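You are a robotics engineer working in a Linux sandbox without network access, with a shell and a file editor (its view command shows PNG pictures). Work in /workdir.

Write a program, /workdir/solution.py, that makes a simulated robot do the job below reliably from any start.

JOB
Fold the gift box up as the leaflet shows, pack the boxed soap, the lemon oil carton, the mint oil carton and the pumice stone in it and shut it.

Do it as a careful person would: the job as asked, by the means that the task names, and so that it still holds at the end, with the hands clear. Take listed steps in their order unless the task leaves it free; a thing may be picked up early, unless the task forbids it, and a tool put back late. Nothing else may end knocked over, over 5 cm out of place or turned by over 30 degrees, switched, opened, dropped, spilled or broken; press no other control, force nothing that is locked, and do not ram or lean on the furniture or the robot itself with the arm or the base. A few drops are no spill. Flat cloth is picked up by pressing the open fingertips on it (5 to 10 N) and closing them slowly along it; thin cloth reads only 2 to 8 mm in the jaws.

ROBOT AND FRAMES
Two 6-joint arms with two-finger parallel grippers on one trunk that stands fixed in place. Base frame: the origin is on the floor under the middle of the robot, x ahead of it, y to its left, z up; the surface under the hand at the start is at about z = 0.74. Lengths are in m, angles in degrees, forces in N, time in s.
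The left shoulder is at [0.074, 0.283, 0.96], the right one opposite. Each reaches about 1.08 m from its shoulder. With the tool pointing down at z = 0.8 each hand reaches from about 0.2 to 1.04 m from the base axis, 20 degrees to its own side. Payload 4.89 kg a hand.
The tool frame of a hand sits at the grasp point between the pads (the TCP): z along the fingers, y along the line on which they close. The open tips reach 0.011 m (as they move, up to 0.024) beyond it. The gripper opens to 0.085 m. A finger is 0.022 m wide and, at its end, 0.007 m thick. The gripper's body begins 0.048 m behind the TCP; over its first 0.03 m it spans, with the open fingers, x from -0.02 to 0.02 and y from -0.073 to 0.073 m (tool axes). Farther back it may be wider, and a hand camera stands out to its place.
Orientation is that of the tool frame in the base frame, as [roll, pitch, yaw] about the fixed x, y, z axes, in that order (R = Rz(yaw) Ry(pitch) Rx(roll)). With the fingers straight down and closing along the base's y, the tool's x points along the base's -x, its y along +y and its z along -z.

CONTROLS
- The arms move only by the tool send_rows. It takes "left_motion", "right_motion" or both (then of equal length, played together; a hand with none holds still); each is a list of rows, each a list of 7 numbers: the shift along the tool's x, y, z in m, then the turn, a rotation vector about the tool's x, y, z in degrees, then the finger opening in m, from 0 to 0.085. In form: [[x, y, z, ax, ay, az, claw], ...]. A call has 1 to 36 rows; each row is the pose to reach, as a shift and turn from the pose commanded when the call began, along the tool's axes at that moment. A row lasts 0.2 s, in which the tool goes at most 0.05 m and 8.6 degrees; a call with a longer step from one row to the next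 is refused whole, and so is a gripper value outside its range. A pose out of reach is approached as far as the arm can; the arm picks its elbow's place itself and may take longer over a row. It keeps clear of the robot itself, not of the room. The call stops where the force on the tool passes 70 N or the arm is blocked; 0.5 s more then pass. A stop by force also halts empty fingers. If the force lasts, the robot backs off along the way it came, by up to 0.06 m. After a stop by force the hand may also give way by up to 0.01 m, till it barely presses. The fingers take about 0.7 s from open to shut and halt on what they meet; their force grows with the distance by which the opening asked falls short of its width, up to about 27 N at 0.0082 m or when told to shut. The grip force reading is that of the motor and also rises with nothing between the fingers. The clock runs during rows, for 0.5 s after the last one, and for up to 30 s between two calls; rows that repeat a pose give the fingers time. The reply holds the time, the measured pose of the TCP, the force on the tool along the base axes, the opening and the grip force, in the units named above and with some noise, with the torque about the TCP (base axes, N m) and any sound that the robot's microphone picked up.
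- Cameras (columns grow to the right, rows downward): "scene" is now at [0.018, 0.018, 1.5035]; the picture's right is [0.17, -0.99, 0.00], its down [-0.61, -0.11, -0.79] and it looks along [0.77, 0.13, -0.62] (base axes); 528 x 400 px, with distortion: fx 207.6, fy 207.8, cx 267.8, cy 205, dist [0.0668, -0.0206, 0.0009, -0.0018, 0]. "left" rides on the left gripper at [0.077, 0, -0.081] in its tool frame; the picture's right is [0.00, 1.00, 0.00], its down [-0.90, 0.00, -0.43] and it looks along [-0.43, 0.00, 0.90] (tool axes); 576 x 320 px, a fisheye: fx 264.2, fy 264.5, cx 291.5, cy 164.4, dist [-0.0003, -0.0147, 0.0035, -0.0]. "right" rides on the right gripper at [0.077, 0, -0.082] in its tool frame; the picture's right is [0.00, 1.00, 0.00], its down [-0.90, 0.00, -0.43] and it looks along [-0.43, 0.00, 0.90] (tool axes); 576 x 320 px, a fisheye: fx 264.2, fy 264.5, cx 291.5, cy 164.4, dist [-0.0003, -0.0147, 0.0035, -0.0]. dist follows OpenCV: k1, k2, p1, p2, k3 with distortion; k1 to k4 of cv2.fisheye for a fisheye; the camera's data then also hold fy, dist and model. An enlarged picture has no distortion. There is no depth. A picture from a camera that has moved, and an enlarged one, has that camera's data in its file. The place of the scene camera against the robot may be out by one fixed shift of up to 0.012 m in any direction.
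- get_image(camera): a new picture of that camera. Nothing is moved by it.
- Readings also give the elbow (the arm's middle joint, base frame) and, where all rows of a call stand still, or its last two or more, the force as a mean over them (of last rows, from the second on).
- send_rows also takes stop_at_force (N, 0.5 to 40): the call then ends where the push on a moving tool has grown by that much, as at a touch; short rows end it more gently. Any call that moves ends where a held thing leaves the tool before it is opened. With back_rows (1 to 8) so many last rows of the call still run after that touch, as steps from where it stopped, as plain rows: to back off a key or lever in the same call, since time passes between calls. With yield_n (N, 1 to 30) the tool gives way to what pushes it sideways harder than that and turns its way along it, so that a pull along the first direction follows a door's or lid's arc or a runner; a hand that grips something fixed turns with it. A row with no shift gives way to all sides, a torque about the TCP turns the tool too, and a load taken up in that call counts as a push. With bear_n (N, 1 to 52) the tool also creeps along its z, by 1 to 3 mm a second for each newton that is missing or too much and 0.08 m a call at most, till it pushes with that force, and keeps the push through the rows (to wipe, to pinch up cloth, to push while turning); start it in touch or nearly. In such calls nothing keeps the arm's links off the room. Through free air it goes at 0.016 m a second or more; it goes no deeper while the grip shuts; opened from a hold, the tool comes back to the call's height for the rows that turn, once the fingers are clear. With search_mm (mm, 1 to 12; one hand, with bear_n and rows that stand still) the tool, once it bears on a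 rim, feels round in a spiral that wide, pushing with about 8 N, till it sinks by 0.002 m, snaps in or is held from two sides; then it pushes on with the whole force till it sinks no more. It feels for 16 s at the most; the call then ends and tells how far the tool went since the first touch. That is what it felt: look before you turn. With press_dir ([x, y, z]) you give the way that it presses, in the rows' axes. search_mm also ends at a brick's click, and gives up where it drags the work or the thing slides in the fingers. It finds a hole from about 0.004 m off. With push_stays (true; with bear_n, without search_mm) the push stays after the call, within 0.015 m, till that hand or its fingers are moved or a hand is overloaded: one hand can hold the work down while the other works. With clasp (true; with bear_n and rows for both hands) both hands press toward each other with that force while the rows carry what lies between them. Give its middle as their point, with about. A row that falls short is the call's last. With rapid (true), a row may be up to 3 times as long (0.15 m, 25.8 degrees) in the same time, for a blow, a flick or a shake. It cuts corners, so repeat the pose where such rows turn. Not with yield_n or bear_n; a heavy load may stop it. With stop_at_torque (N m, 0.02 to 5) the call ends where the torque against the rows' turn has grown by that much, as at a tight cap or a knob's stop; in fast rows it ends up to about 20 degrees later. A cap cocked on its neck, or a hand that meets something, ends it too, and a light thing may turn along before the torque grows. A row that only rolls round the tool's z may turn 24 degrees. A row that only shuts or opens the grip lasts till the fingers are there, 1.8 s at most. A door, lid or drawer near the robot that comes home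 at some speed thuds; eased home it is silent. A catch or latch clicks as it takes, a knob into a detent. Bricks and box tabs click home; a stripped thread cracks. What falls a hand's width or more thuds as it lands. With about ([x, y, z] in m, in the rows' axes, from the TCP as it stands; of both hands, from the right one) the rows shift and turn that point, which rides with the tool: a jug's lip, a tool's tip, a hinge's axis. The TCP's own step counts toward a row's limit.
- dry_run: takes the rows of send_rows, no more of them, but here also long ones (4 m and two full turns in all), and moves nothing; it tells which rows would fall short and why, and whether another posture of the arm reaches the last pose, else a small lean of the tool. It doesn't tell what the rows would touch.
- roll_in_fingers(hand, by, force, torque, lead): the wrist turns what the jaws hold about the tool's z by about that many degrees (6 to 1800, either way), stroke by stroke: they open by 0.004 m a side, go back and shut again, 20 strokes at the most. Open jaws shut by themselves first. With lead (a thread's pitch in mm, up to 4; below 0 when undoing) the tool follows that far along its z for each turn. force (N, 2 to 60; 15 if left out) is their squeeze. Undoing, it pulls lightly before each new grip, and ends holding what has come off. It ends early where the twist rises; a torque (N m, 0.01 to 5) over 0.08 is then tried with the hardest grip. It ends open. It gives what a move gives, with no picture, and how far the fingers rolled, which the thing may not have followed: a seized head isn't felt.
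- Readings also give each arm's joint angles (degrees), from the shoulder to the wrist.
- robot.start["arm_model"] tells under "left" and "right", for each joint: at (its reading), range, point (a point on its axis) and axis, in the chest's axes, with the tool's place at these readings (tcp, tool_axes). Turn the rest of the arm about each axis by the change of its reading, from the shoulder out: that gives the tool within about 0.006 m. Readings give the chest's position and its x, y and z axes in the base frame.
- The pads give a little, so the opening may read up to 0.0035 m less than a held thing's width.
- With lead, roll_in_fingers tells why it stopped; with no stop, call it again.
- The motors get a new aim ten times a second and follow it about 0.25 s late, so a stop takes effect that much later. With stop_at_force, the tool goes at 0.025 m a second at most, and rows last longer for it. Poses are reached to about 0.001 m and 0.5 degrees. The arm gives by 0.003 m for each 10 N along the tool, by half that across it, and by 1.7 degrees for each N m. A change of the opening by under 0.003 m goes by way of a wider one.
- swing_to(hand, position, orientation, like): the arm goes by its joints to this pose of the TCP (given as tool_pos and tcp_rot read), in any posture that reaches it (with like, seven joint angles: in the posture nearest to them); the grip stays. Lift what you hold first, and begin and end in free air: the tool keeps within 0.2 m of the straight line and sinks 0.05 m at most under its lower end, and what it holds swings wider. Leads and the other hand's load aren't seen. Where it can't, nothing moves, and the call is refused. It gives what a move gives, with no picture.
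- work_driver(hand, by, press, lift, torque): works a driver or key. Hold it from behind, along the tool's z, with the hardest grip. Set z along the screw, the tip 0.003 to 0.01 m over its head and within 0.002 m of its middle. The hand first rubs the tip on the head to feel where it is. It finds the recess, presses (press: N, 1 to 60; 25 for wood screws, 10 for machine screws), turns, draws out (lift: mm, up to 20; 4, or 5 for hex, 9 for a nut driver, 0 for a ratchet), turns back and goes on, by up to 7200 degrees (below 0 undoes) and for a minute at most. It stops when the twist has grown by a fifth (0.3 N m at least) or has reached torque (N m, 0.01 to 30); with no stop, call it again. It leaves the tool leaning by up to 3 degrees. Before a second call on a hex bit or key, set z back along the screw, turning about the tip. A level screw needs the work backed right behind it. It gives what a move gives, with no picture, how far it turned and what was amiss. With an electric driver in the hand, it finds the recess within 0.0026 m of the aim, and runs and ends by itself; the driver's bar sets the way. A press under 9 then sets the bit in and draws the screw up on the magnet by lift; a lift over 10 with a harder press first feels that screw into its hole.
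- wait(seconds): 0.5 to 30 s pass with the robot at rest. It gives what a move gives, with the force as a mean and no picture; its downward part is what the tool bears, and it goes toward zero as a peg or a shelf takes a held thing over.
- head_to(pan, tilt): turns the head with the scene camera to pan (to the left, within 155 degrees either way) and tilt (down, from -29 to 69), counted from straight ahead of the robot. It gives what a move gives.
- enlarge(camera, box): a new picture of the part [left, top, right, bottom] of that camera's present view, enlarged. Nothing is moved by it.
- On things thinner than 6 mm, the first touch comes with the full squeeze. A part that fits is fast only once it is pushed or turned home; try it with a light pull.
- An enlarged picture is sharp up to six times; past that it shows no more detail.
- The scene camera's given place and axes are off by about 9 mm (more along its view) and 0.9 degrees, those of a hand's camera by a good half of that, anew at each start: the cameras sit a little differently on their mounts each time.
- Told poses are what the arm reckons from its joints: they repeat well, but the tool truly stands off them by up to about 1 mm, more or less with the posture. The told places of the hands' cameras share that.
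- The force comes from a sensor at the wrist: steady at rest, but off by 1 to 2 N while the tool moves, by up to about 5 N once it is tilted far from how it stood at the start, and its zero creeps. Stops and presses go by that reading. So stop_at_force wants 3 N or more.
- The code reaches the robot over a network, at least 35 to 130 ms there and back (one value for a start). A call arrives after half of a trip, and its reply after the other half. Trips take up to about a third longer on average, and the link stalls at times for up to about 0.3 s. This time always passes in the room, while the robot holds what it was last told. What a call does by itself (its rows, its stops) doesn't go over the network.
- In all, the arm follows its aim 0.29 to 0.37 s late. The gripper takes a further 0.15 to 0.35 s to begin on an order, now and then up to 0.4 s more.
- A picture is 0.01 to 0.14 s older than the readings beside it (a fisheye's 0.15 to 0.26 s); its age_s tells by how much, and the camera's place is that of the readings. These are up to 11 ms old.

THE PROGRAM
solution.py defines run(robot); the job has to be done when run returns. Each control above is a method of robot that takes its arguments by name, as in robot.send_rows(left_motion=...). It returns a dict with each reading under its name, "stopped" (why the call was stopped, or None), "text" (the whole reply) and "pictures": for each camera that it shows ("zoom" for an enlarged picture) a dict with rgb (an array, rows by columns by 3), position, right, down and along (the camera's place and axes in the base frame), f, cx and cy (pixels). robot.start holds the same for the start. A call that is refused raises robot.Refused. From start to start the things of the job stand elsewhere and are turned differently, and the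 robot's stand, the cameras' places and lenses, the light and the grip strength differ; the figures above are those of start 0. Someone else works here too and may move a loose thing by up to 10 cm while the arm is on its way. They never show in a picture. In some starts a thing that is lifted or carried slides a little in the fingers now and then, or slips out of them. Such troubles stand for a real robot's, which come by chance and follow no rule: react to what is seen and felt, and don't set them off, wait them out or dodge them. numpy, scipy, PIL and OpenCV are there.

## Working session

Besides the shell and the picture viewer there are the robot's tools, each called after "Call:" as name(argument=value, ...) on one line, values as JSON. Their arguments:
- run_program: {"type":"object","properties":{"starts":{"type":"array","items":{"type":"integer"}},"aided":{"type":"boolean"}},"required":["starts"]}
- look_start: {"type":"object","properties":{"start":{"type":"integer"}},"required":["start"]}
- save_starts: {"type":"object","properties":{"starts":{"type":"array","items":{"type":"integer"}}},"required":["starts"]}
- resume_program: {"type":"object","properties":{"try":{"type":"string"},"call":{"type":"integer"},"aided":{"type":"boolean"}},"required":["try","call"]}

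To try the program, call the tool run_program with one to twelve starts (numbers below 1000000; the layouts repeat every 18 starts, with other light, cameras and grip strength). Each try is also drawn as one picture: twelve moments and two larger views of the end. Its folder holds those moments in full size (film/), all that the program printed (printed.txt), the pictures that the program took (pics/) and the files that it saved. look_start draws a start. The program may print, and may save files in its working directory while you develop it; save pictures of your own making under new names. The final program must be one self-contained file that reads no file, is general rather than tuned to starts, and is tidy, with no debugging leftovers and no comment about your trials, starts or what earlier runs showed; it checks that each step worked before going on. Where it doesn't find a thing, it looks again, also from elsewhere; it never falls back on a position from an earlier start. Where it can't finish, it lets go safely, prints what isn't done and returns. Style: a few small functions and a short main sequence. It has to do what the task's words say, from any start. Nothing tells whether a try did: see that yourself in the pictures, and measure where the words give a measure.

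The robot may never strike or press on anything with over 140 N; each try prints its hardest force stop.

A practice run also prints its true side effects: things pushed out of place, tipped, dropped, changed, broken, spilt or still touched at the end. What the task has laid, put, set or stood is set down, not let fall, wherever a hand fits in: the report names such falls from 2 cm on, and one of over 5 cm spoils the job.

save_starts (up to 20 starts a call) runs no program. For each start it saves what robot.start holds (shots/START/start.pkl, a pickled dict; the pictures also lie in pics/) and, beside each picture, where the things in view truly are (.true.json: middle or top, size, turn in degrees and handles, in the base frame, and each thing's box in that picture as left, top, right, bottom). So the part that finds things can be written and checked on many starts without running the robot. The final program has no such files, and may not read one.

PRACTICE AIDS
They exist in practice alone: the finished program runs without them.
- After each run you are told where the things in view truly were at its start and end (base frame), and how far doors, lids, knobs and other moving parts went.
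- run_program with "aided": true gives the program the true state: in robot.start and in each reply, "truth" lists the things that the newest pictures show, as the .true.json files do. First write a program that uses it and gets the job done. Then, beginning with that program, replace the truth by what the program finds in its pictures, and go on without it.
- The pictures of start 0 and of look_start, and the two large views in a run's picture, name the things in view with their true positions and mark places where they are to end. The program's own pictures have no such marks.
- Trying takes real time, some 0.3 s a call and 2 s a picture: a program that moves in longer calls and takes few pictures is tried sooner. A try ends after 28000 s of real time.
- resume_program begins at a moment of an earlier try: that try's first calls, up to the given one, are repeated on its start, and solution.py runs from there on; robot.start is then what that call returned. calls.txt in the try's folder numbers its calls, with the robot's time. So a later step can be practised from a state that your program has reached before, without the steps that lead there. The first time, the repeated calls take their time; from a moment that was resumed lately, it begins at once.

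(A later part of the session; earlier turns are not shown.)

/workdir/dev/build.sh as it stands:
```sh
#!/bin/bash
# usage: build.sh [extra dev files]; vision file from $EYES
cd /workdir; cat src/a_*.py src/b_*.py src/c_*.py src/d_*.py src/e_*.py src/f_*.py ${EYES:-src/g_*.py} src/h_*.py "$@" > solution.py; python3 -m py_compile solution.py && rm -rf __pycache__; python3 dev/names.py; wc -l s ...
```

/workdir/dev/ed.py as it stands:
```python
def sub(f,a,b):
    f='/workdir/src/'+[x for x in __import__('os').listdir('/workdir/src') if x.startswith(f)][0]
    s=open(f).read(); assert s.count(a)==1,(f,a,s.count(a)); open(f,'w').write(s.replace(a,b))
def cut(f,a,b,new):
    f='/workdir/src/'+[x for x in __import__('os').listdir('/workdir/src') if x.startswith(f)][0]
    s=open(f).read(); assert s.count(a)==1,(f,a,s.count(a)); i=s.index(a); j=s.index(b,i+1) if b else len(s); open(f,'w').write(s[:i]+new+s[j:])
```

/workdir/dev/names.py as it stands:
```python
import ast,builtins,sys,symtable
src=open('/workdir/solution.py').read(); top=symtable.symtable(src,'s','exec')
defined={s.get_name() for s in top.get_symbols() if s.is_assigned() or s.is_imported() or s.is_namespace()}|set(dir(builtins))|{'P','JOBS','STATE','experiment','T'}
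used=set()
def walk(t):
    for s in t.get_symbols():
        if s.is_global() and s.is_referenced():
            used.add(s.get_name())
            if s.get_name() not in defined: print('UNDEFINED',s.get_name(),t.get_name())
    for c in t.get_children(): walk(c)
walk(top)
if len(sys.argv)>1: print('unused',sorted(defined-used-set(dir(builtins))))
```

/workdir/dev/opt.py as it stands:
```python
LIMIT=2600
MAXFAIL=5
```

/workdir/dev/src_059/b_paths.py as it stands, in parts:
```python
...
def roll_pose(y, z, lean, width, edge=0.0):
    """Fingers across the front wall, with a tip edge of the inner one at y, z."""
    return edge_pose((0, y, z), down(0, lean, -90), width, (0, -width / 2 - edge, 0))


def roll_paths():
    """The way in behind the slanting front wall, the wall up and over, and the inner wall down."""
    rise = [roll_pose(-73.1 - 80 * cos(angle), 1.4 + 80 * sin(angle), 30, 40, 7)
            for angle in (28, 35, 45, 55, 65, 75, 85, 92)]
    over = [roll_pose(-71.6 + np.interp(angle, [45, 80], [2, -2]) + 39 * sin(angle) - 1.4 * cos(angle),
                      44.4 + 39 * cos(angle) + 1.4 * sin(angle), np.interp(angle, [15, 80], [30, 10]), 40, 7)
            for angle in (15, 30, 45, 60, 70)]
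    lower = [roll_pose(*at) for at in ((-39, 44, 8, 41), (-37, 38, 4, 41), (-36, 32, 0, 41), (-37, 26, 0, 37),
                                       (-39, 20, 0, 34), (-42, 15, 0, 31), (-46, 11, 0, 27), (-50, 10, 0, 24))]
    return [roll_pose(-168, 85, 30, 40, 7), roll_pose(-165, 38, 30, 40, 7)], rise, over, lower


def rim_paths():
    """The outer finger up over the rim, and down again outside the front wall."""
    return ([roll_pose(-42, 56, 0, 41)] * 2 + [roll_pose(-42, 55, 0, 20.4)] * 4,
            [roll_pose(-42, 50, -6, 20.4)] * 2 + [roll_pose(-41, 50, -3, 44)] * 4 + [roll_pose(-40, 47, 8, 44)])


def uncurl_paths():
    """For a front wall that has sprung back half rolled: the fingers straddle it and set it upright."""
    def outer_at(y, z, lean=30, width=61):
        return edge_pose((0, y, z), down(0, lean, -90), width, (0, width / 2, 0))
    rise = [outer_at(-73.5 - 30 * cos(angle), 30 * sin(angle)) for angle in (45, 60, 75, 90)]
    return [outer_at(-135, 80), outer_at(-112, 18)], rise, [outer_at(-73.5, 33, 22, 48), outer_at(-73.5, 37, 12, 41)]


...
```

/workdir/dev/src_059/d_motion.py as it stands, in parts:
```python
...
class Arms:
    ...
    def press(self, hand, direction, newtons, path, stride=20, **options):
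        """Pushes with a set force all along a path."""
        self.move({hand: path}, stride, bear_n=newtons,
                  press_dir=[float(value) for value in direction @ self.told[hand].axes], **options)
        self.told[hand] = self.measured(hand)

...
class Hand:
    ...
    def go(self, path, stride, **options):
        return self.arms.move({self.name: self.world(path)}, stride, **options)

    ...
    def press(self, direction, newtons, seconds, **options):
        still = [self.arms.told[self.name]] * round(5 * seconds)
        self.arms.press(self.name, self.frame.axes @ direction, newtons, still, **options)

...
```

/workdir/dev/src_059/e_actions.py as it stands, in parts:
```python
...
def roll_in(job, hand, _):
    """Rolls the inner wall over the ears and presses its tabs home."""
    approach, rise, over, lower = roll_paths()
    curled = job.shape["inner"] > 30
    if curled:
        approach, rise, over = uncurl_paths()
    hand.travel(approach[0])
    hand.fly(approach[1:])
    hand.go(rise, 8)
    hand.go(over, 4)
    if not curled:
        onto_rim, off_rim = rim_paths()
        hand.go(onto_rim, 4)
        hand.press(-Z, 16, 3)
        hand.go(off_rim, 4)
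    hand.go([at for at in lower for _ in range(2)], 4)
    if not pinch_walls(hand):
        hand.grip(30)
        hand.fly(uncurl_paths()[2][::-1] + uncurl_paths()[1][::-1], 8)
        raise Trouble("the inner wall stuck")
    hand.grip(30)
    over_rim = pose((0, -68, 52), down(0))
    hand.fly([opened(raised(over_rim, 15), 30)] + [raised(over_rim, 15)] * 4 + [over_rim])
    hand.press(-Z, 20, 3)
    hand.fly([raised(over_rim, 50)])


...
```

```bash
cd /workdir; cat > /tmp/e.py <<'EOF'
exec(open('/workdir/dev/ed.py').read())
cut('b','def rim_paths():','def uncurl_paths():','''def rim_path():
    """The outer finger gets over the rim and presses it flat; the inner one keeps it so while the outer one leaves."""
    stays = ((2, -42, 56, 0, 41), (4, -42, 55, 0, 20.4), (8, -42, 36, 0, 20.4),
             (3, -42, 43, -6, 20.4), (4, -43, 43, -6, 44), (1, -41, 41, 8, 44))
    return [roll_pose(*at) for rows, *at in stays for _ in range(rows)]


''')
sub('b',"((-39, 44, 8, 41), (-37, 38, 4, 41), (-36, 32, 0, 41), (-37, 26, 0, 37),\n                                       (-39, 20, 0, 34),","((-39, 42, 8, 41), (-37, 38, 4, 41), (-36, 32, 0, 41), (-37, 26, 0, 37),\n                                       (-39, 20, 0, 34),")
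sub('e','''        onto_rim, off_rim = rim_paths()
        hand.go(onto_rim, 4)
        hand.press(-Z, 16, 3)
        hand.go(off_rim, 4)
''','''        hand.go(rim_path()[:14], 4)
        hand.go(rim_path()[14:17], 4)
        hand.go(rim_path()[17:], 4)
''')
EOF
python3 /tmp/e.py; grep -n "\.press(" src/*.py; cat dev/ed.py; printf "LIMIT=2600\nMAXFAIL=2\nSTOP_AT='fold the left wing'\nBOXLOG=1\n" > dev/opt.py; dev/build.sh dev/opt.py dev/trace.py
```

```text
src/d_motion.py:156:        self.arms.press(self.name, self.frame.axes @ direction, newtons, still, **options)
src/e_actions.py:11:    hand.press(-Z, newtons, 1, push_stays=True)
src/e_actions.py:42:        hand.press(np.array([-sin(top), 0, cos(top)]), newtons, 5)
src/e_actions.py:89:    hand.press(-Z, 20, 3)
src/e_actions.py:139:    hand.press(-Z, 10, 4)
src/e_actions.py:279:        job.arms.press(name, -Z, 10, path, 5)
def sub(f,a,b):
    f='/workdir/src/'+[x for x in __import__('os').listdir('/workdir/src') if x.startswith(f)][0]
    s=open(f).read(); assert s.count(a)==1,(f,a,s.count(a)); open(f,'w').write(s.replace(a,b))
def cut(f,a,b,new):
    f='/workdir/src/'+[x for x in __import__('os').listdir('/workdir/src') if x.startswith(f)][0]
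    s=open(f).read(); assert s.count(a)==1,(f,a,s.count(a)); i=s.index(a); j=s.index(b,i+1) if b else len(s); open(f,'w').write(s[:i]+new+s[j:])
1819 solution.py
```

Call:
run_program(starts=[34,35,39,50,53,28,49,21,31,36,37,38], aided=true)

```text
start 34: the program ran to its end; ended at 629 s after 239 calls; force stops 0; side effects: none; picture: runs/060_start34/film.png
truly, at the start (base frame, m): gift box middle [0.853, 0.216, 0.741], turned 103.0 degrees; boxed soap middle [0.853, -0.051, 0.762], turned -38.0 degrees; gift box inside top [0.852, 0.215, 0.743], turned 103.0 degrees; lemon oil carton middle [0.776, -0.137, 0.764], turned 42.0 degrees; mint oil carton middle [0.846, -0.2, 0.764], turned 53.0 degrees; pumice stone middle [0.934, -0.125, 0.76], turned 38.0 degrees; gift box lid flap middle [0.596, 0.155, 0.741], turned to 0.0 degrees (shut 90.0, open 0.0); gift box right lid wing middle [0.65, 0.274, 0.741], turned to 0.0 degrees (shut 90.0, open 0.0); gift box lid middle [0.677, 0.174, 0.741], turned to 0.0 degrees (shut 90.0, open 0.0); gift box right back ear middle [0.737, 0.304, 0.741], turned to 0.0 degrees (shut 90.0, open 0.0); gift box left lid wing middle [0.698, 0.073, 0.741], turned to 0.0 degrees (shut 90.0, open 0.0); gift box back wall middle [0.763, 0.194, 0.741], turned to -0.0 degrees (shut 90.0, open 0.0); goods board middle [0.85, -0.129, 0.744], turned -42.0 degrees; gift box left back ear middle [0.789, 0.085, 0.741], turned to 0.0 degrees (shut 90.0, open 0.0); gift box right side middle [0.827, 0.326, 0.741], turned to 0.0 degrees (shut 90.0, open 0.0)
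truly, at the end (base frame, m): gift box middle [0.66, 0.222, 0.741], turned 0.0 degrees; boxed soap middle [0.802, -0.064, 0.762], turned -25.0 degrees; gift box inside top [0.66, 0.224, 0.743], turned 0.0 degrees; lemon oil carton middle [0.745, -0.164, 0.764], turned 55.0 degrees; mint oil carton middle [0.828, -0.21, 0.764], turned 66.0 degrees; pumice stone middle [0.897, -0.118, 0.76], turned 51.0 degrees; goods board middle [0.815, -0.141, 0.744], turned -29.0 degrees; gift box left lid wing middle [0.557, 0.406, 0.742], turned to 0.0 degrees (shut 90.0, open 0.0); gift box left back ear middle [0.592, 0.292, 0.763], turned to 86.0 degrees (shut 90.0, open 0.0); gift box wall top middle [0.66, 0.154, 0.785], turned to 84.2 degrees (shut 90.0, open 0.0); gift box lid flap middle [0.66, 0.487, 0.742], turned to -0.0 degrees (shut 90.0, open 0.0); gift box lid middle [0.66, 0.404, 0.742], turned to -0.0 degrees (shut 90.0, open 0.0); gift box front wall middle [0.66, 0.15, 0.763], turned to 89.3 degrees (shut 90.0, open 0.0); gift box inner wall middle [0.66, 0.158, 0.764], turned to 94.8 degrees (shut 90.0, open 0.0); gift box left side middle [0.568, 0.222, 0.763], turned to 88.8 degrees (shut 90.0, open 0.0); gift box back wall middle [0.66, 0.316, 0.742], turned to 0.0 degrees (shut 90.0, open 0.0)
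truly, parts that move: gift box lid flap turns from 90 (shut) to 0 (open) degrees: 0 at the start, 0 to 0 on the way, -0 at the end; gift box right lid wing turns from 90 (shut) to 0 (open) degrees: 0 at the start, 0 to 0.3 on the way, 0.3 at the end; gift box lid turns from 90 (shut) to 0 (open) degrees: 0 at the start, -0.1 to 0 on the way, -0 at the end; gift box right back ear turns from 90 (shut) to 0 (open) degrees: 0 at the start, -27.9 to 143.4 on the way, 82.7 at the end; gift box left lid wing turns from 90 (shut) to 0 (open) degrees: 0 at the start, 0 to 0.1 on the way, 0 at the end; gift box back wall turns from 90 (shut) to 0 (open) degrees: -0 at the start, -0 to 0.2 on the way, 0 at the end; gift box left back ear turns from 90 (shut) to 0 (open) degrees: 0 at the start, -24.8 to 148.6 on the way, 86 at the end; gift box right side turns from 90 (shut) to 0 (open) degrees: 0 at the start, 0 to 146.7 on the way, 88.8 at the end
last: roll the inner wall in real 1098

start 35: the program ran to its end; ended at 599 s after 236 calls; force stops 0; side effects: none; picture: runs/060_start35/film.png
truly, at the start (base frame, m): gift box middle [0.741, 0.317, 0.741], turned 26.0 degrees; boxed soap middle [0.869, -0.082, 0.762], turned -106.0 degrees; gift box inside top [0.74, 0.318, 0.743], turned 26.0 degrees; lemon oil carton middle [0.76, -0.043, 0.764], turned -26.0 degrees; mint oil carton middle [0.728, -0.132, 0.764], turned -15.0 degrees; pumice stone middle [0.831, -0.185, 0.76], turned -30.0 degrees; gift box left side middle [0.639, 0.267, 0.741], turned to 0.0 degrees (shut 90.0, open 0.0); gift box left back ear middle [0.599, 0.351, 0.741], turned to 0.0 degrees (shut 90.0, open 0.0); gift box left front ear middle [0.681, 0.181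, 0.741], turned to -0.0 degrees (shut 90.0, open 0.0); gift box back wall middle [0.7, 0.4, 0.741], turned to -0.0 degrees (shut 90.0, open 0.0); gift box left lid wing middle [0.568, 0.437, 0.741], turned to 0.0 degrees (shut 90.0, open 0.0); gift box front wall middle [0.782, 0.233, 0.741], turned to -0.0 degrees (shut 90.0, open 0.0); gift box lid middle [0.662, 0.48, 0.741], turned to -0.0 degrees (shut 90.0, open 0.0); gift box wall top middle [0.793, 0.21, 0.741], turned to -0.0 degrees (shut 90.0, open 0.0); gift box inner wall middle [0.803, 0.188, 0.741], turned to 0.0 degrees (shut 90.0, open 0.0); gift box right side middle [0.843, 0.366, 0.741], turned to 0.0 degrees (shut 90.0, open 0.0)
truly, at the end (base frame, m): gift box middle [0.655, 0.234, 0.741], turned -1.0 degrees; boxed soap middle [0.869, -0.082, 0.762], turned -106.0 degrees; gift box inside top [0.655, 0.236, 0.743], turned -1.0 degrees; lemon oil carton middle [0.76, -0.043, 0.764], turned -26.0 degrees; mint oil carton middle [0.728, -0.132, 0.764], turned -15.0 degrees; pumice stone middle [0.831, -0.185, 0.76], turned -30.0 degrees; goods board middle [0.795, -0.109, 0.744], turned -110.0 degrees; gift box left lid wing middle [0.556, 0.421, 0.742], turned to -0.0 degrees (shut 90.0, open 0.0); gift box inner wall middle [0.653, 0.148, 0.799], turned to 50.2 degrees (shut 90.0, open 0.0); gift box wall top middle [0.652, 0.136, 0.779], turned to 26.7 degrees (shut 90.0, open 0.0); gift box left back ear middle [0.586, 0.306, 0.766], turned to 85.0 degrees (shut 90.0, open 0.0); gift box right front ear middle [0.721, 0.162, 0.767], turned to 84.4 degrees (shut 90.0, open 0.0); gift box lid flap middle [0.661, 0.499, 0.742], turned to -0.0 degrees (shut 90.0, open 0.0); gift box lid middle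 [0.659, 0.416, 0.742], turned to -0.1 degrees (shut 90.0, open 0.0); gift box front wall middle [0.653, 0.149, 0.759], turned to 52.0 degrees (shut 90.0, open 0.0); gift box left side middle [0.56, 0.237, 0.763], turned to 83.2 degrees (shut 90.0, open 0.0)
truly, parts that move: gift box left side turns from 90 (shut) to 0 (open) degrees: 0 at the start, 0 to 144.6 on the way, 83.2 at the end; gift box left back ear turns from 90 (shut) to 0 (open) degrees: 0 at the start, -22.6 to 147.3 on the way, 85 at the end; gift box left front ear turns from 90 (shut) to 0 (open) degrees: -0 at the start, -22.6 to 149.8 on the way, 86.9 at the end; gift box back wall turns from 90 (shut) to 0 (open) degrees: -0 at the start, -0.4 to 2.3 on the way, 0.1 at the end; gift box left lid wing turns from 90 (shut) to 0 (open) degrees: 0 at the start, 0 to 0 on the way, -0 at the end; gift box front wall turns from 90 (shut) to 0 (open) degrees: -0 at the start, -0 to 92.6 on the way, 52 at the end; gift box lid turns from 90 (shut) to 0 (open) degrees: -0 at the start, -0.1 to 0.2 on the way, -0.1 at the end; gift box wall top turns from 90 (shut) to 0 (open) degrees: -0 at the start, -0 to 80.6 on the way, 26.7 at the end
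roll the inner wall in: the inner wall stuck
roll the inner wall in: the inner wall stuck
roll the inner wall in: the inner wall stuck
last: roll the inner wall in real 1106

start 39: the program ran to its end; ended at 545 s after 224 calls; force stops 0; side effects: none; picture: runs/060_start39/film.png
truly, at the start (base frame, m): gift box middle [0.826, 0.244, 0.741], turned 27.0 degrees; boxed soap middle [0.876, -0.166, 0.762], turned 161.0 degrees; gift box inside top [0.826, 0.245, 0.743], turned 27.0 degrees; lemon oil carton middle [0.922, -0.06, 0.764], turned -119.0 degrees; mint oil carton middle [0.835, -0.023, 0.764], turned -108.0 degrees; pumice stone middle [0.775, -0.122, 0.76], turned -123.0 degrees; gift box left back ear middle [0.684, 0.276, 0.741], turned to 0.0 degrees (shut 90.0, open 0.0); gift box left lid wing middle [0.652, 0.362, 0.741], turned to 0.0 degrees (shut 90.0, open 0.0); gift box left side middle [0.725, 0.193, 0.741], turned to 0.0 degrees (shut 90.0, open 0.0); gift box back wall middle [0.785, 0.327, 0.741], turned to -0.0 degrees (shut 90.0, open 0.0); gift box lid middle [0.745, 0.406, 0.741], turned to -0.0 degrees (shut 90.0, open 0.0); gift box lid flap middle [0.707, 0.48, 0.741], turned to 0.0 degrees (shut 90.0, open 0.0); gift box left front ear middle [0.768, 0.108, 0.741], turned to -0.0 degrees (shut 90.0, open 0.0); gift box front wall middle [0.868, 0.16, 0.741], turned to -0.0 degrees (shut 90.0, open 0.0); goods board middle [0.854, -0.091, 0.744], turned 157.0 degrees; gift box right lid wing middle [0.836, 0.454, 0.741], turned to 0.0 degrees (shut 90.0, open 0.0)
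truly, at the end (base frame, m): gift box middle [0.784, 0.179, 0.741], turned -75.0 degrees; boxed soap middle [0.876, -0.166, 0.762], turned 161.0 degrees; gift box inside top [0.785, 0.179, 0.743], turned -75.0 degrees; lemon oil carton middle [0.922, -0.06, 0.764], turned -119.0 degrees; mint oil carton middle [0.835, -0.023, 0.764], turned -108.0 degrees; pumice stone middle [0.775, -0.122, 0.76], turned -123.0 degrees; goods board middle [0.854, -0.091, 0.744], turned 157.0 degrees; gift box right front ear middle [0.733, 0.095, 0.766], turned to 84.9 degrees (shut 90.0, open 0.0); gift box left side middle [0.759, 0.269, 0.763], turned to 83.3 degrees (shut 90.0, open 0.0); gift box left front ear middle [0.698, 0.225, 0.766], turned to 84.1 degrees (shut 90.0, open 0.0); gift box right side middle [0.809, 0.088, 0.763], turned to 83.9 degrees (shut 90.0, open 0.0); gift box inner wall middle [0.698, 0.155, 0.802], turned to 1.3 degrees (shut 90.0, open 0.0); gift box wall top middle [0.69, 0.153, 0.779], turned to 55.4 degrees (shut 90.0, open 0.0); gift box left back ear middle [0.834, 0.265, 0.766], turned to 83.5 degrees (shut 90.0, open 0.0); gift box right back ear middle [0.87, 0.13, 0.765], turned to 85.0 degrees (shut 90.0, open 0.0); gift box front wall middle [0.702, 0.156, 0.759], turned to 52.3 degrees (shut 90.0, open 0.0)
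truly, parts that move: gift box left back ear turns from 90 (shut) to 0 (open) degrees: 0 at the start, -23.6 to 145.2 on the way, 83.5 at the end; gift box left lid wing turns from 90 (shut) to 0 (open) degrees: 0 at the start, 0 to 0.1 on the way, 0.1 at the end; gift box left side turns from 90 (shut) to 0 (open) degrees: 0 at the start, 0 to 144.8 on the way, 83.3 at the end; gift box back wall turns from 90 (shut) to 0 (open) degrees: -0 at the start, -0 to 0.9 on the way, 0 at the end; gift box lid turns from 90 (shut) to 0 (open) degrees: -0 at the start, -0 to -0 on the way, -0 at the end; gift box lid flap turns from 90 (shut) to 0 (open) degrees: 0 at the start, 0 to 0 on the way, 0 at the end; gift box left front ear turns from 90 (shut) to 0 (open) degrees: -0 at the start, -23.7 to 145.6 on the way, 84.1 at the end; gift box front wall turns from 90 (shut) to 0 (open) degrees: -0 at the start, -0 to 92 on the way, 52.3 at the end
roll the inner wall in: the inner wall stuck
roll the inner wall in: the inner wall stuck
roll the inner wall in: a pose was out of reach
last: roll the inner wall in real 934

start 50: the program ran to its end; ended at 525 s after 194 calls; force stops 0; side effects: none; picture: runs/060_start50/film.png
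truly, at the start (base frame, m): gift box middle [0.857, 0.196, 0.741], turned 64.0 degrees; boxed soap middle [0.809, -0.174, 0.762], turned 44.0 degrees; gift box inside top [0.855, 0.197, 0.743], turned 64.0 degrees; lemon oil carton middle [0.883, -0.263, 0.764], turned 124.0 degrees; mint oil carton middle [0.956, -0.202, 0.764], turned 135.0 degrees; pumice stone middle [0.894, -0.104, 0.76], turned 120.0 degrees; gift box lid flap middle [0.619, 0.312, 0.741], turned to 0.0 degrees (shut 90.0, open 0.0); gift box left lid wing middle [0.646, 0.184, 0.741], turned to 0.0 degrees (shut 90.0, open 0.0); gift box lid middle [0.694, 0.276, 0.741], turned to 0.0 degrees (shut 90.0, open 0.0); gift box back wall middle [0.773, 0.237, 0.741], turned to -0.0 degrees (shut 90.0, open 0.0); gift box left back ear middle [0.724, 0.135, 0.741], turned to 0.0 degrees (shut 90.0, open 0.0); gift box right lid wing middle [0.737, 0.369, 0.741], turned to 0.0 degrees (shut 90.0, open 0.0); gift box right back ear middle [0.823, 0.338, 0.741], turned to 0.0 degrees (shut 90.0, open 0.0); gift box left side middle [0.807, 0.094, 0.741], turned to 0.0 degrees (shut 90.0, open 0.0); gift box right side middle [0.906, 0.298, 0.741], turned to 0.0 degrees (shut 90.0, open 0.0)
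truly, at the end (base frame, m): gift box middle [0.661, 0.205, 0.741], turned -1.0 degrees; boxed soap middle [0.809, -0.174, 0.762], turned 44.0 degrees; gift box inside top [0.661, 0.207, 0.743], turned -1.0 degrees; lemon oil carton middle [0.883, -0.263, 0.764], turned 124.0 degrees; mint oil carton middle [0.956, -0.202, 0.764], turned 135.0 degrees; pumice stone middle [0.894, -0.104, 0.76], turned 120.0 degrees; gift box left lid wing middle [0.56, 0.39, 0.742], turned to 0.0 degrees (shut 90.0, open 0.0); goods board middle [0.886, -0.189, 0.744], turned 40.0 degrees; gift box left back ear middle [0.594, 0.276, 0.763], turned to 85.2 degrees (shut 90.0, open 0.0); gift box lid flap middle [0.665, 0.47, 0.742], turned to -0.0 degrees (shut 90.0, open 0.0); gift box lid middle [0.664, 0.386, 0.742], turned to -0.1 degrees (shut 90.0, open 0.0); gift box wall top middle [0.66, 0.136, 0.785], turned to 83.3 degrees (shut 90.0, open 0.0); gift box front wall middle [0.66, 0.133, 0.763], turned to 89.3 degrees (shut 90.0, open 0.0); gift box inner wall middle [0.66, 0.14, 0.764], turned to 95.7 degrees (shut 90.0, open 0.0); gift box left side middle [0.569, 0.206, 0.763], turned to 88.8 degrees (shut 90.0, open 0.0); gift box back wall middle [0.662, 0.298, 0.742], turned to 0.0 degrees (shut 90.0, open 0.0)
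truly, parts that move: gift box lid flap turns from 90 (shut) to 0 (open) degrees: 0 at the start, 0 to 0 on the way, -0 at the end; gift box left lid wing turns from 90 (shut) to 0 (open) degrees: 0 at the start, 0 to 0 on the way, 0 at the end; gift box lid turns from 90 (shut) to 0 (open) degrees: 0 at the start, -0.1 to 0 on the way, -0.1 at the end; gift box back wall turns from 90 (shut) to 0 (open) degrees: -0 at the start, -0 to 0.3 on the way, 0 at the end; gift box left back ear turns from 90 (shut) to 0 (open) degrees: 0 at the start, -21.6 to 147.1 on the way, 85.2 at the end; gift box right lid wing turns from 90 (shut) to 0 (open) degrees: 0 at the start, 0 to 0 on the way, 0 at the end; gift box right back ear turns from 90 (shut) to 0 (open) degrees: 0 at the start, -23.3 to 142.7 on the way, 82.6 at the end; gift box left side turns from 90 (shut) to 0 (open) degrees: 0 at the start, 0 to 143.9 on the way, 88.8 at the end
roll the inner wall in: the inner wall stuck
last: roll the inner wall in real 959

start 53: the program ran to its end; ended at 473 s after 168 calls; force stops 0; side effects: none; picture: runs/060_start53/film.png
truly, at the start (base frame, m): gift box middle [0.741, 0.317, 0.741], turned 26.0 degrees; boxed soap middle [0.869, -0.082, 0.762], turned -106.0 degrees; gift box inside top [0.74, 0.318, 0.743], turned 26.0 degrees; lemon oil carton middle [0.76, -0.043, 0.764], turned -26.0 degrees; mint oil carton middle [0.728, -0.132, 0.764], turned -15.0 degrees; pumice stone middle [0.831, -0.185, 0.76], turned -30.0 degrees; gift box left back ear middle [0.599, 0.351, 0.741], turned to 0.0 degrees (shut 90.0, open 0.0); gift box left side middle [0.639, 0.267, 0.741], turned to 0.0 degrees (shut 90.0, open 0.0); gift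 box back wall middle [0.7, 0.4, 0.741], turned to -0.0 degrees (shut 90.0, open 0.0); gift box left lid wing middle [0.568, 0.437, 0.741], turned to 0.0 degrees (shut 90.0, open 0.0); gift box lid middle [0.662, 0.48, 0.741], turned to -0.0 degrees (shut 90.0, open 0.0); gift box left front ear middle [0.681, 0.181, 0.741], turned to -0.0 degrees (shut 90.0, open 0.0); gift box front wall middle [0.782, 0.233, 0.741], turned to -0.0 degrees (shut 90.0, open 0.0); gift box wall top middle [0.793, 0.21, 0.741], turned to -0.0 degrees (shut 90.0, open 0.0); gift box right back ear middle [0.802, 0.449, 0.741], turned to 0.0 degrees (shut 90.0, open 0.0); gift box right side middle [0.843, 0.366, 0.741], turned to 0.0 degrees (shut 90.0, open 0.0)
truly, at the end (base frame, m): gift box middle [0.658, 0.226, 0.741], turned -1.0 degrees; boxed soap middle [0.869, -0.082, 0.762], turned -106.0 degrees; gift box inside top [0.659, 0.228, 0.743], turned -1.0 degrees; lemon oil carton middle [0.76, -0.043, 0.764], turned -26.0 degrees; mint oil carton middle [0.728, -0.132, 0.764], turned -15.0 degrees; pumice stone middle [0.831, -0.185, 0.76], turned -30.0 degrees; gift box left lid wing middle [0.558, 0.412, 0.742], turned to -0.0 degrees (shut 90.0, open 0.0); goods board middle [0.795, -0.109, 0.744], turned -110.0 degrees; gift box left back ear middle [0.592, 0.299, 0.763], turned to 83.3 degrees (shut 90.0, open 0.0); gift box wall top middle [0.657, 0.158, 0.785], turned to 85.0 degrees (shut 90.0, open 0.0); gift box lid flap middle [0.663, 0.491, 0.741], turned to -0.0 degrees (shut 90.0, open 0.0); gift box lid middle [0.661, 0.408, 0.742], turned to -0.0 degrees (shut 90.0, open 0.0); gift box front wall middle [0.657, 0.154, 0.763], turned to 89.3 degrees (shut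 90.0, open 0.0); gift box inner wall middle [0.657, 0.162, 0.764], turned to 94.0 degrees (shut 90.0, open 0.0); gift box left front ear middle [0.593, 0.159, 0.764], turned to 89.5 degrees (shut 90.0, open 0.0); gift box left side middle [0.567, 0.228, 0.763], turned to 88.9 degrees (shut 90.0, open 0.0)
truly, parts that move: gift box left back ear turns from 90 (shut) to 0 (open) degrees: 0 at the start, -21.3 to 144.3 on the way, 83.3 at the end; gift box left side turns from 90 (shut) to 0 (open) degrees: 0 at the start, 0 to 143.8 on the way, 88.9 at the end; gift box back wall turns from 90 (shut) to 0 (open) degrees: -0 at the start, -0.1 to 2.7 on the way, 0.1 at the end; gift box left lid wing turns from 90 (shut) to 0 (open) degrees: 0 at the start, 0 to 0 on the way, -0 at the end; gift box lid turns from 90 (shut) to 0 (open) degrees: -0 at the start, -0.1 to 0.2 on the way, -0 at the end; gift box left front ear turns from 90 (shut) to 0 (open) degrees: -0 at the start, -21.3 to 148.2 on the way, 89.5 at the end; gift box front wall turns from 90 (shut) to 0 (open) degrees: -0 at the start, -0 to 92.1 on the way, 89.3 at the end; gift box wall top turns from 90 (shut) to 0 (open) degrees: -0 at the start, -0 to 98 on the way, 85 at the end
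last: roll the inner wall in real 852

start 28: the program ran to its end; ended at 567 s after 226 calls; force stops 0; side effects: none; picture: runs/060_start28/film.png
truly, at the start (base frame, m): gift box middle [0.819, 0.238, 0.741], turned -1.0 degrees; boxed soap middle [0.744, -0.045, 0.762], turned 1.0 degrees; gift box inside top [0.819, 0.239, 0.743], turned -1.0 degrees; lemon oil carton middle [0.738, -0.16, 0.764], turned 81.0 degrees; mint oil carton middle [0.833, -0.164, 0.764], turned 92.0 degrees; pumice stone middle [0.853, -0.05, 0.76], turned 77.0 degrees; gift box left back ear middle [0.708, 0.332, 0.741], turned to 0.0 degrees (shut 90.0, open 0.0); gift box left side middle [0.706, 0.24, 0.741], turned to 0.0 degrees (shut 90.0, open 0.0); goods board middle [0.791, -0.107, 0.744], turned -3.0 degrees; gift box left lid wing middle [0.719, 0.424, 0.741], turned to 0.0 degrees (shut 90.0, open 0.0); gift box left front ear middle [0.704, 0.144, 0.741], turned to -0.0 degrees (shut 90.0, open 0.0); gift box back wall middle [0.821, 0.331, 0.741], turned to -0.0 degrees (shut 90.0, open 0.0); gift box lid middle [0.822, 0.419, 0.741], turned to 0.0 degrees (shut 90.0, open 0.0); gift box front wall middle [0.817, 0.144, 0.741], turned to -0.0 degrees (shut 90.0, open 0.0); gift box wall top middle [0.817, 0.12, 0.741], turned to -0.0 degrees (shut 90.0, open 0.0); gift box inner wall middle [0.816, 0.095, 0.741], turned to 0.0 degrees (shut 90.0, open 0.0)
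truly, at the end (base frame, m): gift box middle [0.737, 0.188, 0.741], turned -90.0 degrees; boxed soap middle [0.744, -0.045, 0.762], turned 1.0 degrees; gift box inside top [0.738, 0.188, 0.743], turned -90.0 degrees; lemon oil carton middle [0.738, -0.16, 0.764], turned 81.0 degrees; mint oil carton middle [0.833, -0.164, 0.764], turned 92.0 degrees; pumice stone middle [0.853, -0.05, 0.76], turned 77.0 degrees; goods board middle [0.791, -0.107, 0.744], turned -3.0 degrees; gift box right side middle [0.737, 0.096, 0.763], turned to 88.7 degrees (shut 90.0, open 0.0); gift box left side middle [0.736, 0.279, 0.763], turned to 88.7 degrees (shut 90.0, open 0.0); gift box right back ear middle [0.807, 0.12, 0.763], turned to 85.7 degrees (shut 90.0, open 0.0); gift box wall top middle [0.668, 0.187, 0.785], turned to 80.6 degrees (shut 90.0, open 0.0); gift box front wall middle [0.665, 0.187, 0.763], turned to 89.4 degrees (shut 90.0, open 0.0); gift box inner wall middle [0.672, 0.187, 0.764], turned to 98.4 degrees (shut 90.0, open 0.0); gift box right lid wing middle [0.921, 0.085, 0.742], turned to 0.1 degrees (shut 90.0, open 0.0); gift box left back ear middle [0.807, 0.256, 0.763], turned to 84.9 degrees (shut 90.0, open 0.0); gift box back wall middle [0.83, 0.188, 0.742], turned to 0.0 degrees (shut 90.0, open 0.0)
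truly, parts that move: gift box left back ear turns from 90 (shut) to 0 (open) degrees: 0 at the start, -17.6 to 146.6 on the way, 84.9 at the end; gift box left side turns from 90 (shut) to 0 (open) degrees: 0 at the start, 0 to 142.3 on the way, 88.7 at the end; gift box left lid wing turns from 90 (shut) to 0 (open) degrees: 0 at the start, 0 to 0 on the way, 0 at the end; gift box left front ear turns from 90 (shut) to 0 (open) degrees: -0 at the start, -17.6 to 145.7 on the way, 89.5 at the end; gift box back wall turns from 90 (shut) to 0 (open) degrees: -0 at the start, -0 to 2.8 on the way, 0 at the end; gift box lid turns from 90 (shut) to 0 (open) degrees: 0 at the start, -0.2 to 0 on the way, -0 at the end; gift box front wall turns from 90 (shut) to 0 (open) degrees: -0 at the start, -0 to 93.1 on the way, 89.4 at the end; gift box wall top turns from 90 (shut) to 0 (open) degrees: -0 at the start, -0.6 to 89.6 on the way, 80.6 at the end
roll the inner wall in: the inner wall stuck
roll the inner wall in: the inner wall stuck
last: roll the inner wall in real 1000

start 49: the program ran to its end; ended at 453 s after 167 calls; force stops 0; side effects: none; picture: runs/060_start49/film.png
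truly, at the start (base frame, m): gift box middle [0.739, 0.205, 0.741], turned -79.0 degrees; boxed soap middle [0.951, -0.003, 0.762], turned -88.0 degrees; gift box inside top [0.74, 0.205, 0.743], turned -79.0 degrees; lemon oil carton middle [0.837, 0.001, 0.764], turned -8.0 degrees; mint oil carton middle [0.833, -0.094, 0.764], turned 3.0 degrees; pumice stone middle [0.948, -0.113, 0.76], turned -12.0 degrees; gift box front wall middle [0.647, 0.187, 0.741], turned to -0.0 degrees (shut 90.0, open 0.0); gift box left front ear middle [0.624, 0.298, 0.741], turned to -0.0 degrees (shut 90.0, open 0.0); gift box left side middle [0.717, 0.316, 0.741], turned to 0.0 degrees (shut 90.0, open 0.0); gift box wall top middle [0.623, 0.183, 0.741], turned to -0.0 degrees (shut 90.0, open 0.0); gift box inner wall middle [0.599, 0.178, 0.741], turned to -0.0 degrees (shut 90.0, open 0.0); gift box left back ear middle [0.808, 0.333, 0.741], turned to 0.0 degrees (shut 90.0, open 0.0); gift box back wall middle [0.83, 0.222, 0.741], turned to -0.0 degrees (shut 90.0, open 0.0); gift box right front ear middle [0.666, 0.076, 0.741], turned to -0.0 degrees (shut 90.0, open 0.0); gift box right side middle [0.76, 0.094, 0.741], turned to 0.0 degrees (shut 90.0, open 0.0); gift box right back ear middle [0.851, 0.111, 0.741], turned to 0.0 degrees (shut 90.0, open 0.0)
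truly, at the end (base frame, m): gift box middle [0.678, 0.2, 0.741], turned -74.0 degrees; boxed soap middle [0.951, -0.003, 0.762], turned -88.0 degrees; gift box inside top [0.68, 0.2, 0.743], turned -74.0 degrees; lemon oil carton middle [0.837, 0.001, 0.764], turned -8.0 degrees; mint oil carton middle [0.833, -0.094, 0.764], turned 3.0 degrees; pumice stone middle [0.948, -0.113, 0.76], turned -12.0 degrees; gift box left side middle [0.653, 0.288, 0.763], turned to 88.8 degrees (shut 90.0, open 0.0); gift box right side middle [0.704, 0.111, 0.763], turned to 88.8 degrees (shut 90.0, open 0.0); goods board middle [0.89, -0.051, 0.744], turned -92.0 degrees; gift box wall top middle [0.612, 0.181, 0.785], turned to 84.0 degrees (shut 90.0, open 0.0); gift box front wall middle [0.609, 0.18, 0.763], turned to 89.3 degrees (shut 90.0, open 0.0); gift box inner wall middle [0.616, 0.182, 0.764], turned to 95.0 degrees (shut 90.0, open 0.0); gift box left back ear middle [0.727, 0.284, 0.763], turned to 85.2 degrees (shut 90.0, open 0.0); gift box right back ear middle [0.764, 0.154, 0.763], turned to 85.9 degrees (shut 90.0, open 0.0)
truly, parts that move: gift box front wall turns from 90 (shut) to 0 (open) degrees: -0 at the start, -0 to 92.5 on the way, 89.3 at the end; gift box left front ear turns from 90 (shut) to 0 (open) degrees: -0 at the start, -21.2 to 145.5 on the way, 89.5 at the end; gift box left side turns from 90 (shut) to 0 (open) degrees: 0 at the start, 0 to 143.8 on the way, 88.8 at the end; gift box wall top turns from 90 (shut) to 0 (open) degrees: -0 at the start, -0.3 to 98.3 on the way, 84 at the end; gift box inner wall turns from 90 (shut) to 0 (open) degrees: -0 at the start, -0.6 to 109.3 on the way, 95 at the end; gift box left back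 ear turns from 90 (shut) to 0 (open) degrees: 0 at the start, -21.2 to 146.8 on the way, 85.2 at the end; gift box back wall turns from 90 (shut) to 0 (open) degrees: -0 at the start, -0.4 to 0.2 on the way, 0.1 at the end; gift box right front ear turns from 90 (shut) to 0 (open) degrees: -0 at the start, -26.9 to 146.8 on the way, 89.5 at the end
last: roll the inner wall in real 821

start 21: the program ran to its end; ended at 496 s after 187 calls; force stops 0; side effects: bath board was pushed out of place; picture: runs/060_start21/film.png
truly, at the start (base frame, m): gift box middle [0.826, 0.244, 0.741], turned 27.0 degrees; boxed soap middle [0.876, -0.166, 0.762], turned 161.0 degrees; gift box inside top [0.826, 0.245, 0.743], turned 27.0 degrees; lemon oil carton middle [0.922, -0.06, 0.764], turned -119.0 degrees; mint oil carton middle [0.835, -0.023, 0.764], turned -108.0 degrees; pumice stone middle [0.775, -0.122, 0.76], turned -123.0 degrees; gift box left back ear middle [0.684, 0.276, 0.741], turned to 0.0 degrees (shut 90.0, open 0.0); gift box left side middle [0.725, 0.193, 0.741], turned to 0.0 degrees (shut 90.0, open 0.0); gift box left lid wing middle [0.652, 0.362, 0.741], turned to 0.0 degrees (shut 90.0, open 0.0); gift box back wall middle [0.785, 0.327, 0.741], turned to -0.0 degrees (shut 90.0, open 0.0); gift box left front ear middle [0.768, 0.108, 0.741], turned to -0.0 degrees (shut 90.0, open 0.0); gift box lid middle [0.745, 0.406, 0.741], turned to -0.0 degrees (shut 90.0, open 0.0); goods board middle [0.854, -0.091, 0.744], turned 157.0 degrees; gift box front wall middle [0.868, 0.16, 0.741], turned to -0.0 degrees (shut 90.0, open 0.0); gift box lid flap middle [0.707, 0.48, 0.741], turned to 0.0 degrees (shut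 90.0, open 0.0); gift box wall top middle [0.88, 0.138, 0.741], turned to -0.0 degrees (shut 90.0, open 0.0)
truly, at the end (base frame, m): gift box middle [0.92, 0.175, 0.742], turned 90.0 degrees; boxed soap middle [0.912, -0.175, 0.762], turned 136.0 degrees; gift box inside top [0.918, 0.175, 0.743], turned 90.0 degrees; lemon oil carton middle [0.997, -0.098, 0.764], turned -143.0 degrees; mint oil carton middle [0.932, -0.029, 0.764], turned -132.0 degrees; pumice stone middle [0.837, -0.095, 0.76], turned -147.0 degrees; gift box right lid wing middle [0.737, 0.279, 0.742], turned to 0.1 degrees (shut 90.0, open 0.0); goods board middle [0.923, -0.099, 0.744], turned 132.0 degrees; gift box right back ear middle [0.849, 0.243, 0.763], turned to 83.3 degrees (shut 90.0, open 0.0); gift box left lid wing middle [0.736, 0.073, 0.742], turned to 0.1 degrees (shut 90.0, open 0.0); gift box right side middle [0.92, 0.267, 0.763], turned to 89.4 degrees (shut 90.0, open 0.0); gift box left back ear middle [0.848, 0.108, 0.763], turned to 82.5 degrees (shut 90.0, open 0.0); gift box lid middle [0.739, 0.176, 0.742], turned to 0.1 degrees (shut 90.0, open 0.0); gift box left side middle [0.92, 0.083, 0.763], turned to 88.9 degrees (shut 90.0, open 0.0); gift box back wall middle [0.827, 0.176, 0.742], turned to -0.1 degrees (shut 90.0, open 0.0); gift box lid flap middle [0.655, 0.177, 0.742], turned to -0.0 degrees (shut 90.0, open 0.0)
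truly, parts that move: gift box left back ear turns from 90 (shut) to 0 (open) degrees: 0 at the start, -23.7 to 142.8 on the way, 82.5 at the end; gift box left side turns from 90 (shut) to 0 (open) degrees: 0 at the start, 0 to 144.7 on the way, 88.9 at the end; gift box left lid wing turns from 90 (shut) to 0 (open) degrees: 0 at the start, 0 to 0.1 on the way, 0.1 at the end; gift box back wall turns from 90 (shut) to 0 (open) degrees: -0 at the start, -0.3 to 1.2 on the way, -0.1 at the end; gift box left front ear turns from 90 (shut) to 0 (open) degrees: -0 at the start, -23.7 to 149.3 on the way, 89.5 at the end; gift box lid turns from 90 (shut) to 0 (open) degrees: -0 at the start, -0.1 to 0.1 on the way, 0.1 at the end; gift box front wall turns from 90 (shut) to 0 (open) degrees: -0 at the start, -0 to 91.9 on the way, 89.3 at the end; gift box lid flap turns from 90 (shut) to 0 (open) degrees: 0 at the start, 0 to 0 on the way, -0 at the end
last: roll the inner wall in real 899

start 31: the program ran to its end; ended at 463 s after 167 calls; force stops 0; side effects: none; picture: runs/060_start31/film.png
truly, at the start (base frame, m): gift box middle [0.739, 0.205, 0.741], turned -79.0 degrees; boxed soap middle [0.951, -0.003, 0.762], turned -88.0 degrees; gift box inside top [0.74, 0.205, 0.743], turned -79.0 degrees; lemon oil carton middle [0.837, 0.001, 0.764], turned -8.0 degrees; mint oil carton middle [0.833, -0.094, 0.764], turned 3.0 degrees; pumice stone middle [0.948, -0.113, 0.76], turned -12.0 degrees; gift box left side middle [0.717, 0.316, 0.741], turned to 0.0 degrees (shut 90.0, open 0.0); gift box left front ear middle [0.624, 0.298, 0.741], turned to -0.0 degrees (shut 90.0, open 0.0); gift box left back ear middle [0.808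, 0.333, 0.741], turned to 0.0 degrees (shut 90.0, open 0.0); gift box front wall middle [0.647, 0.187, 0.741], turned to -0.0 degrees (shut 90.0, open 0.0); gift box wall top middle [0.623, 0.183, 0.741], turned to -0.0 degrees (shut 90.0, open 0.0); gift box back wall middle [0.83, 0.222, 0.741], turned to -0.0 degrees (shut 90.0, open 0.0); gift box inner wall middle [0.599, 0.178, 0.741], turned to -0.0 degrees (shut 90.0, open 0.0); gift box left lid wing middle [0.9, 0.341, 0.741], turned to 0.0 degrees (shut 90.0, open 0.0); gift box lid middle [0.917, 0.239, 0.741], turned to -0.0 degrees (shut 90.0, open 0.0); gift box right side middle [0.76, 0.094, 0.741], turned to 0.0 degrees (shut 90.0, open 0.0)
truly, at the end (base frame, m): gift box middle [0.683, 0.203, 0.741], turned -75.0 degrees; boxed soap middle [0.951, -0.003, 0.762], turned -88.0 degrees; gift box inside top [0.685, 0.203, 0.743], turned -75.0 degrees; lemon oil carton middle [0.837, 0.001, 0.764], turned -8.0 degrees; mint oil carton middle [0.833, -0.094, 0.764], turned 3.0 degrees; pumice stone middle [0.948, -0.113, 0.76], turned -12.0 degrees; goods board middle [0.89, -0.051, 0.744], turned -92.0 degrees; gift box right side middle [0.707, 0.114, 0.763], turned to 88.8 degrees (shut 90.0, open 0.0); gift box left side middle [0.66, 0.292, 0.763], turned to 88.8 degrees (shut 90.0, open 0.0); gift box right back ear middle [0.769, 0.156, 0.763], turned to 83.3 degrees (shut 90.0, open 0.0); gift box wall top middle [0.617, 0.185, 0.785], turned to 83.7 degrees (shut 90.0, open 0.0); gift box front wall middle [0.614, 0.184, 0.763], turned to 89.3 degrees (shut 90.0, open 0.0); gift box inner wall middle [0.621, 0.186, 0.764], turned to 95.2 degrees (shut 90.0, open 0.0); gift box left back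 ear middle [0.734, 0.286, 0.763], turned to 84.2 degrees (shut 90.0, open 0.0); gift box right lid wing middle [0.887, 0.15, 0.742], turned to 0.0 degrees (shut 90.0, open 0.0); gift box back wall middle [0.773, 0.227, 0.742], turned to 0.1 degrees (shut 90.0, open 0.0)
truly, parts that move: gift box left side turns from 90 (shut) to 0 (open) degrees: 0 at the start, 0 to 145.6 on the way, 88.8 at the end; gift box left front ear turns from 90 (shut) to 0 (open) degrees: -0 at the start, -26.2 to 147.7 on the way, 89.5 at the end; gift box left back ear turns from 90 (shut) to 0 (open) degrees: 0 at the start, -26.2 to 145.1 on the way, 84.2 at the end; gift box front wall turns from 90 (shut) to 0 (open) degrees: -0 at the start, -0 to 92.6 on the way, 89.3 at the end; gift box wall top turns from 90 (shut) to 0 (open) degrees: -0 at the start, -0.2 to 97.1 on the way, 83.7 at the end; gift box back wall turns from 90 (shut) to 0 (open) degrees: -0 at the start, -0 to 0.5 on the way, 0.1 at the end; gift box inner wall turns from 90 (shut) to 0 (open) degrees: -0 at the start, -0.6 to 109.3 on the way, 95.2 at the end; gift box left lid wing turns from 90 (shut) to 0 (open) degrees: 0 at the start, 0 to 0 on the way, -0 at the end
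last: roll the inner wall in real 832

start 36: the program ran to its end; ended at 683 s after 246 calls; force stops 0; side effects: none; picture: runs/060_start36/film.png
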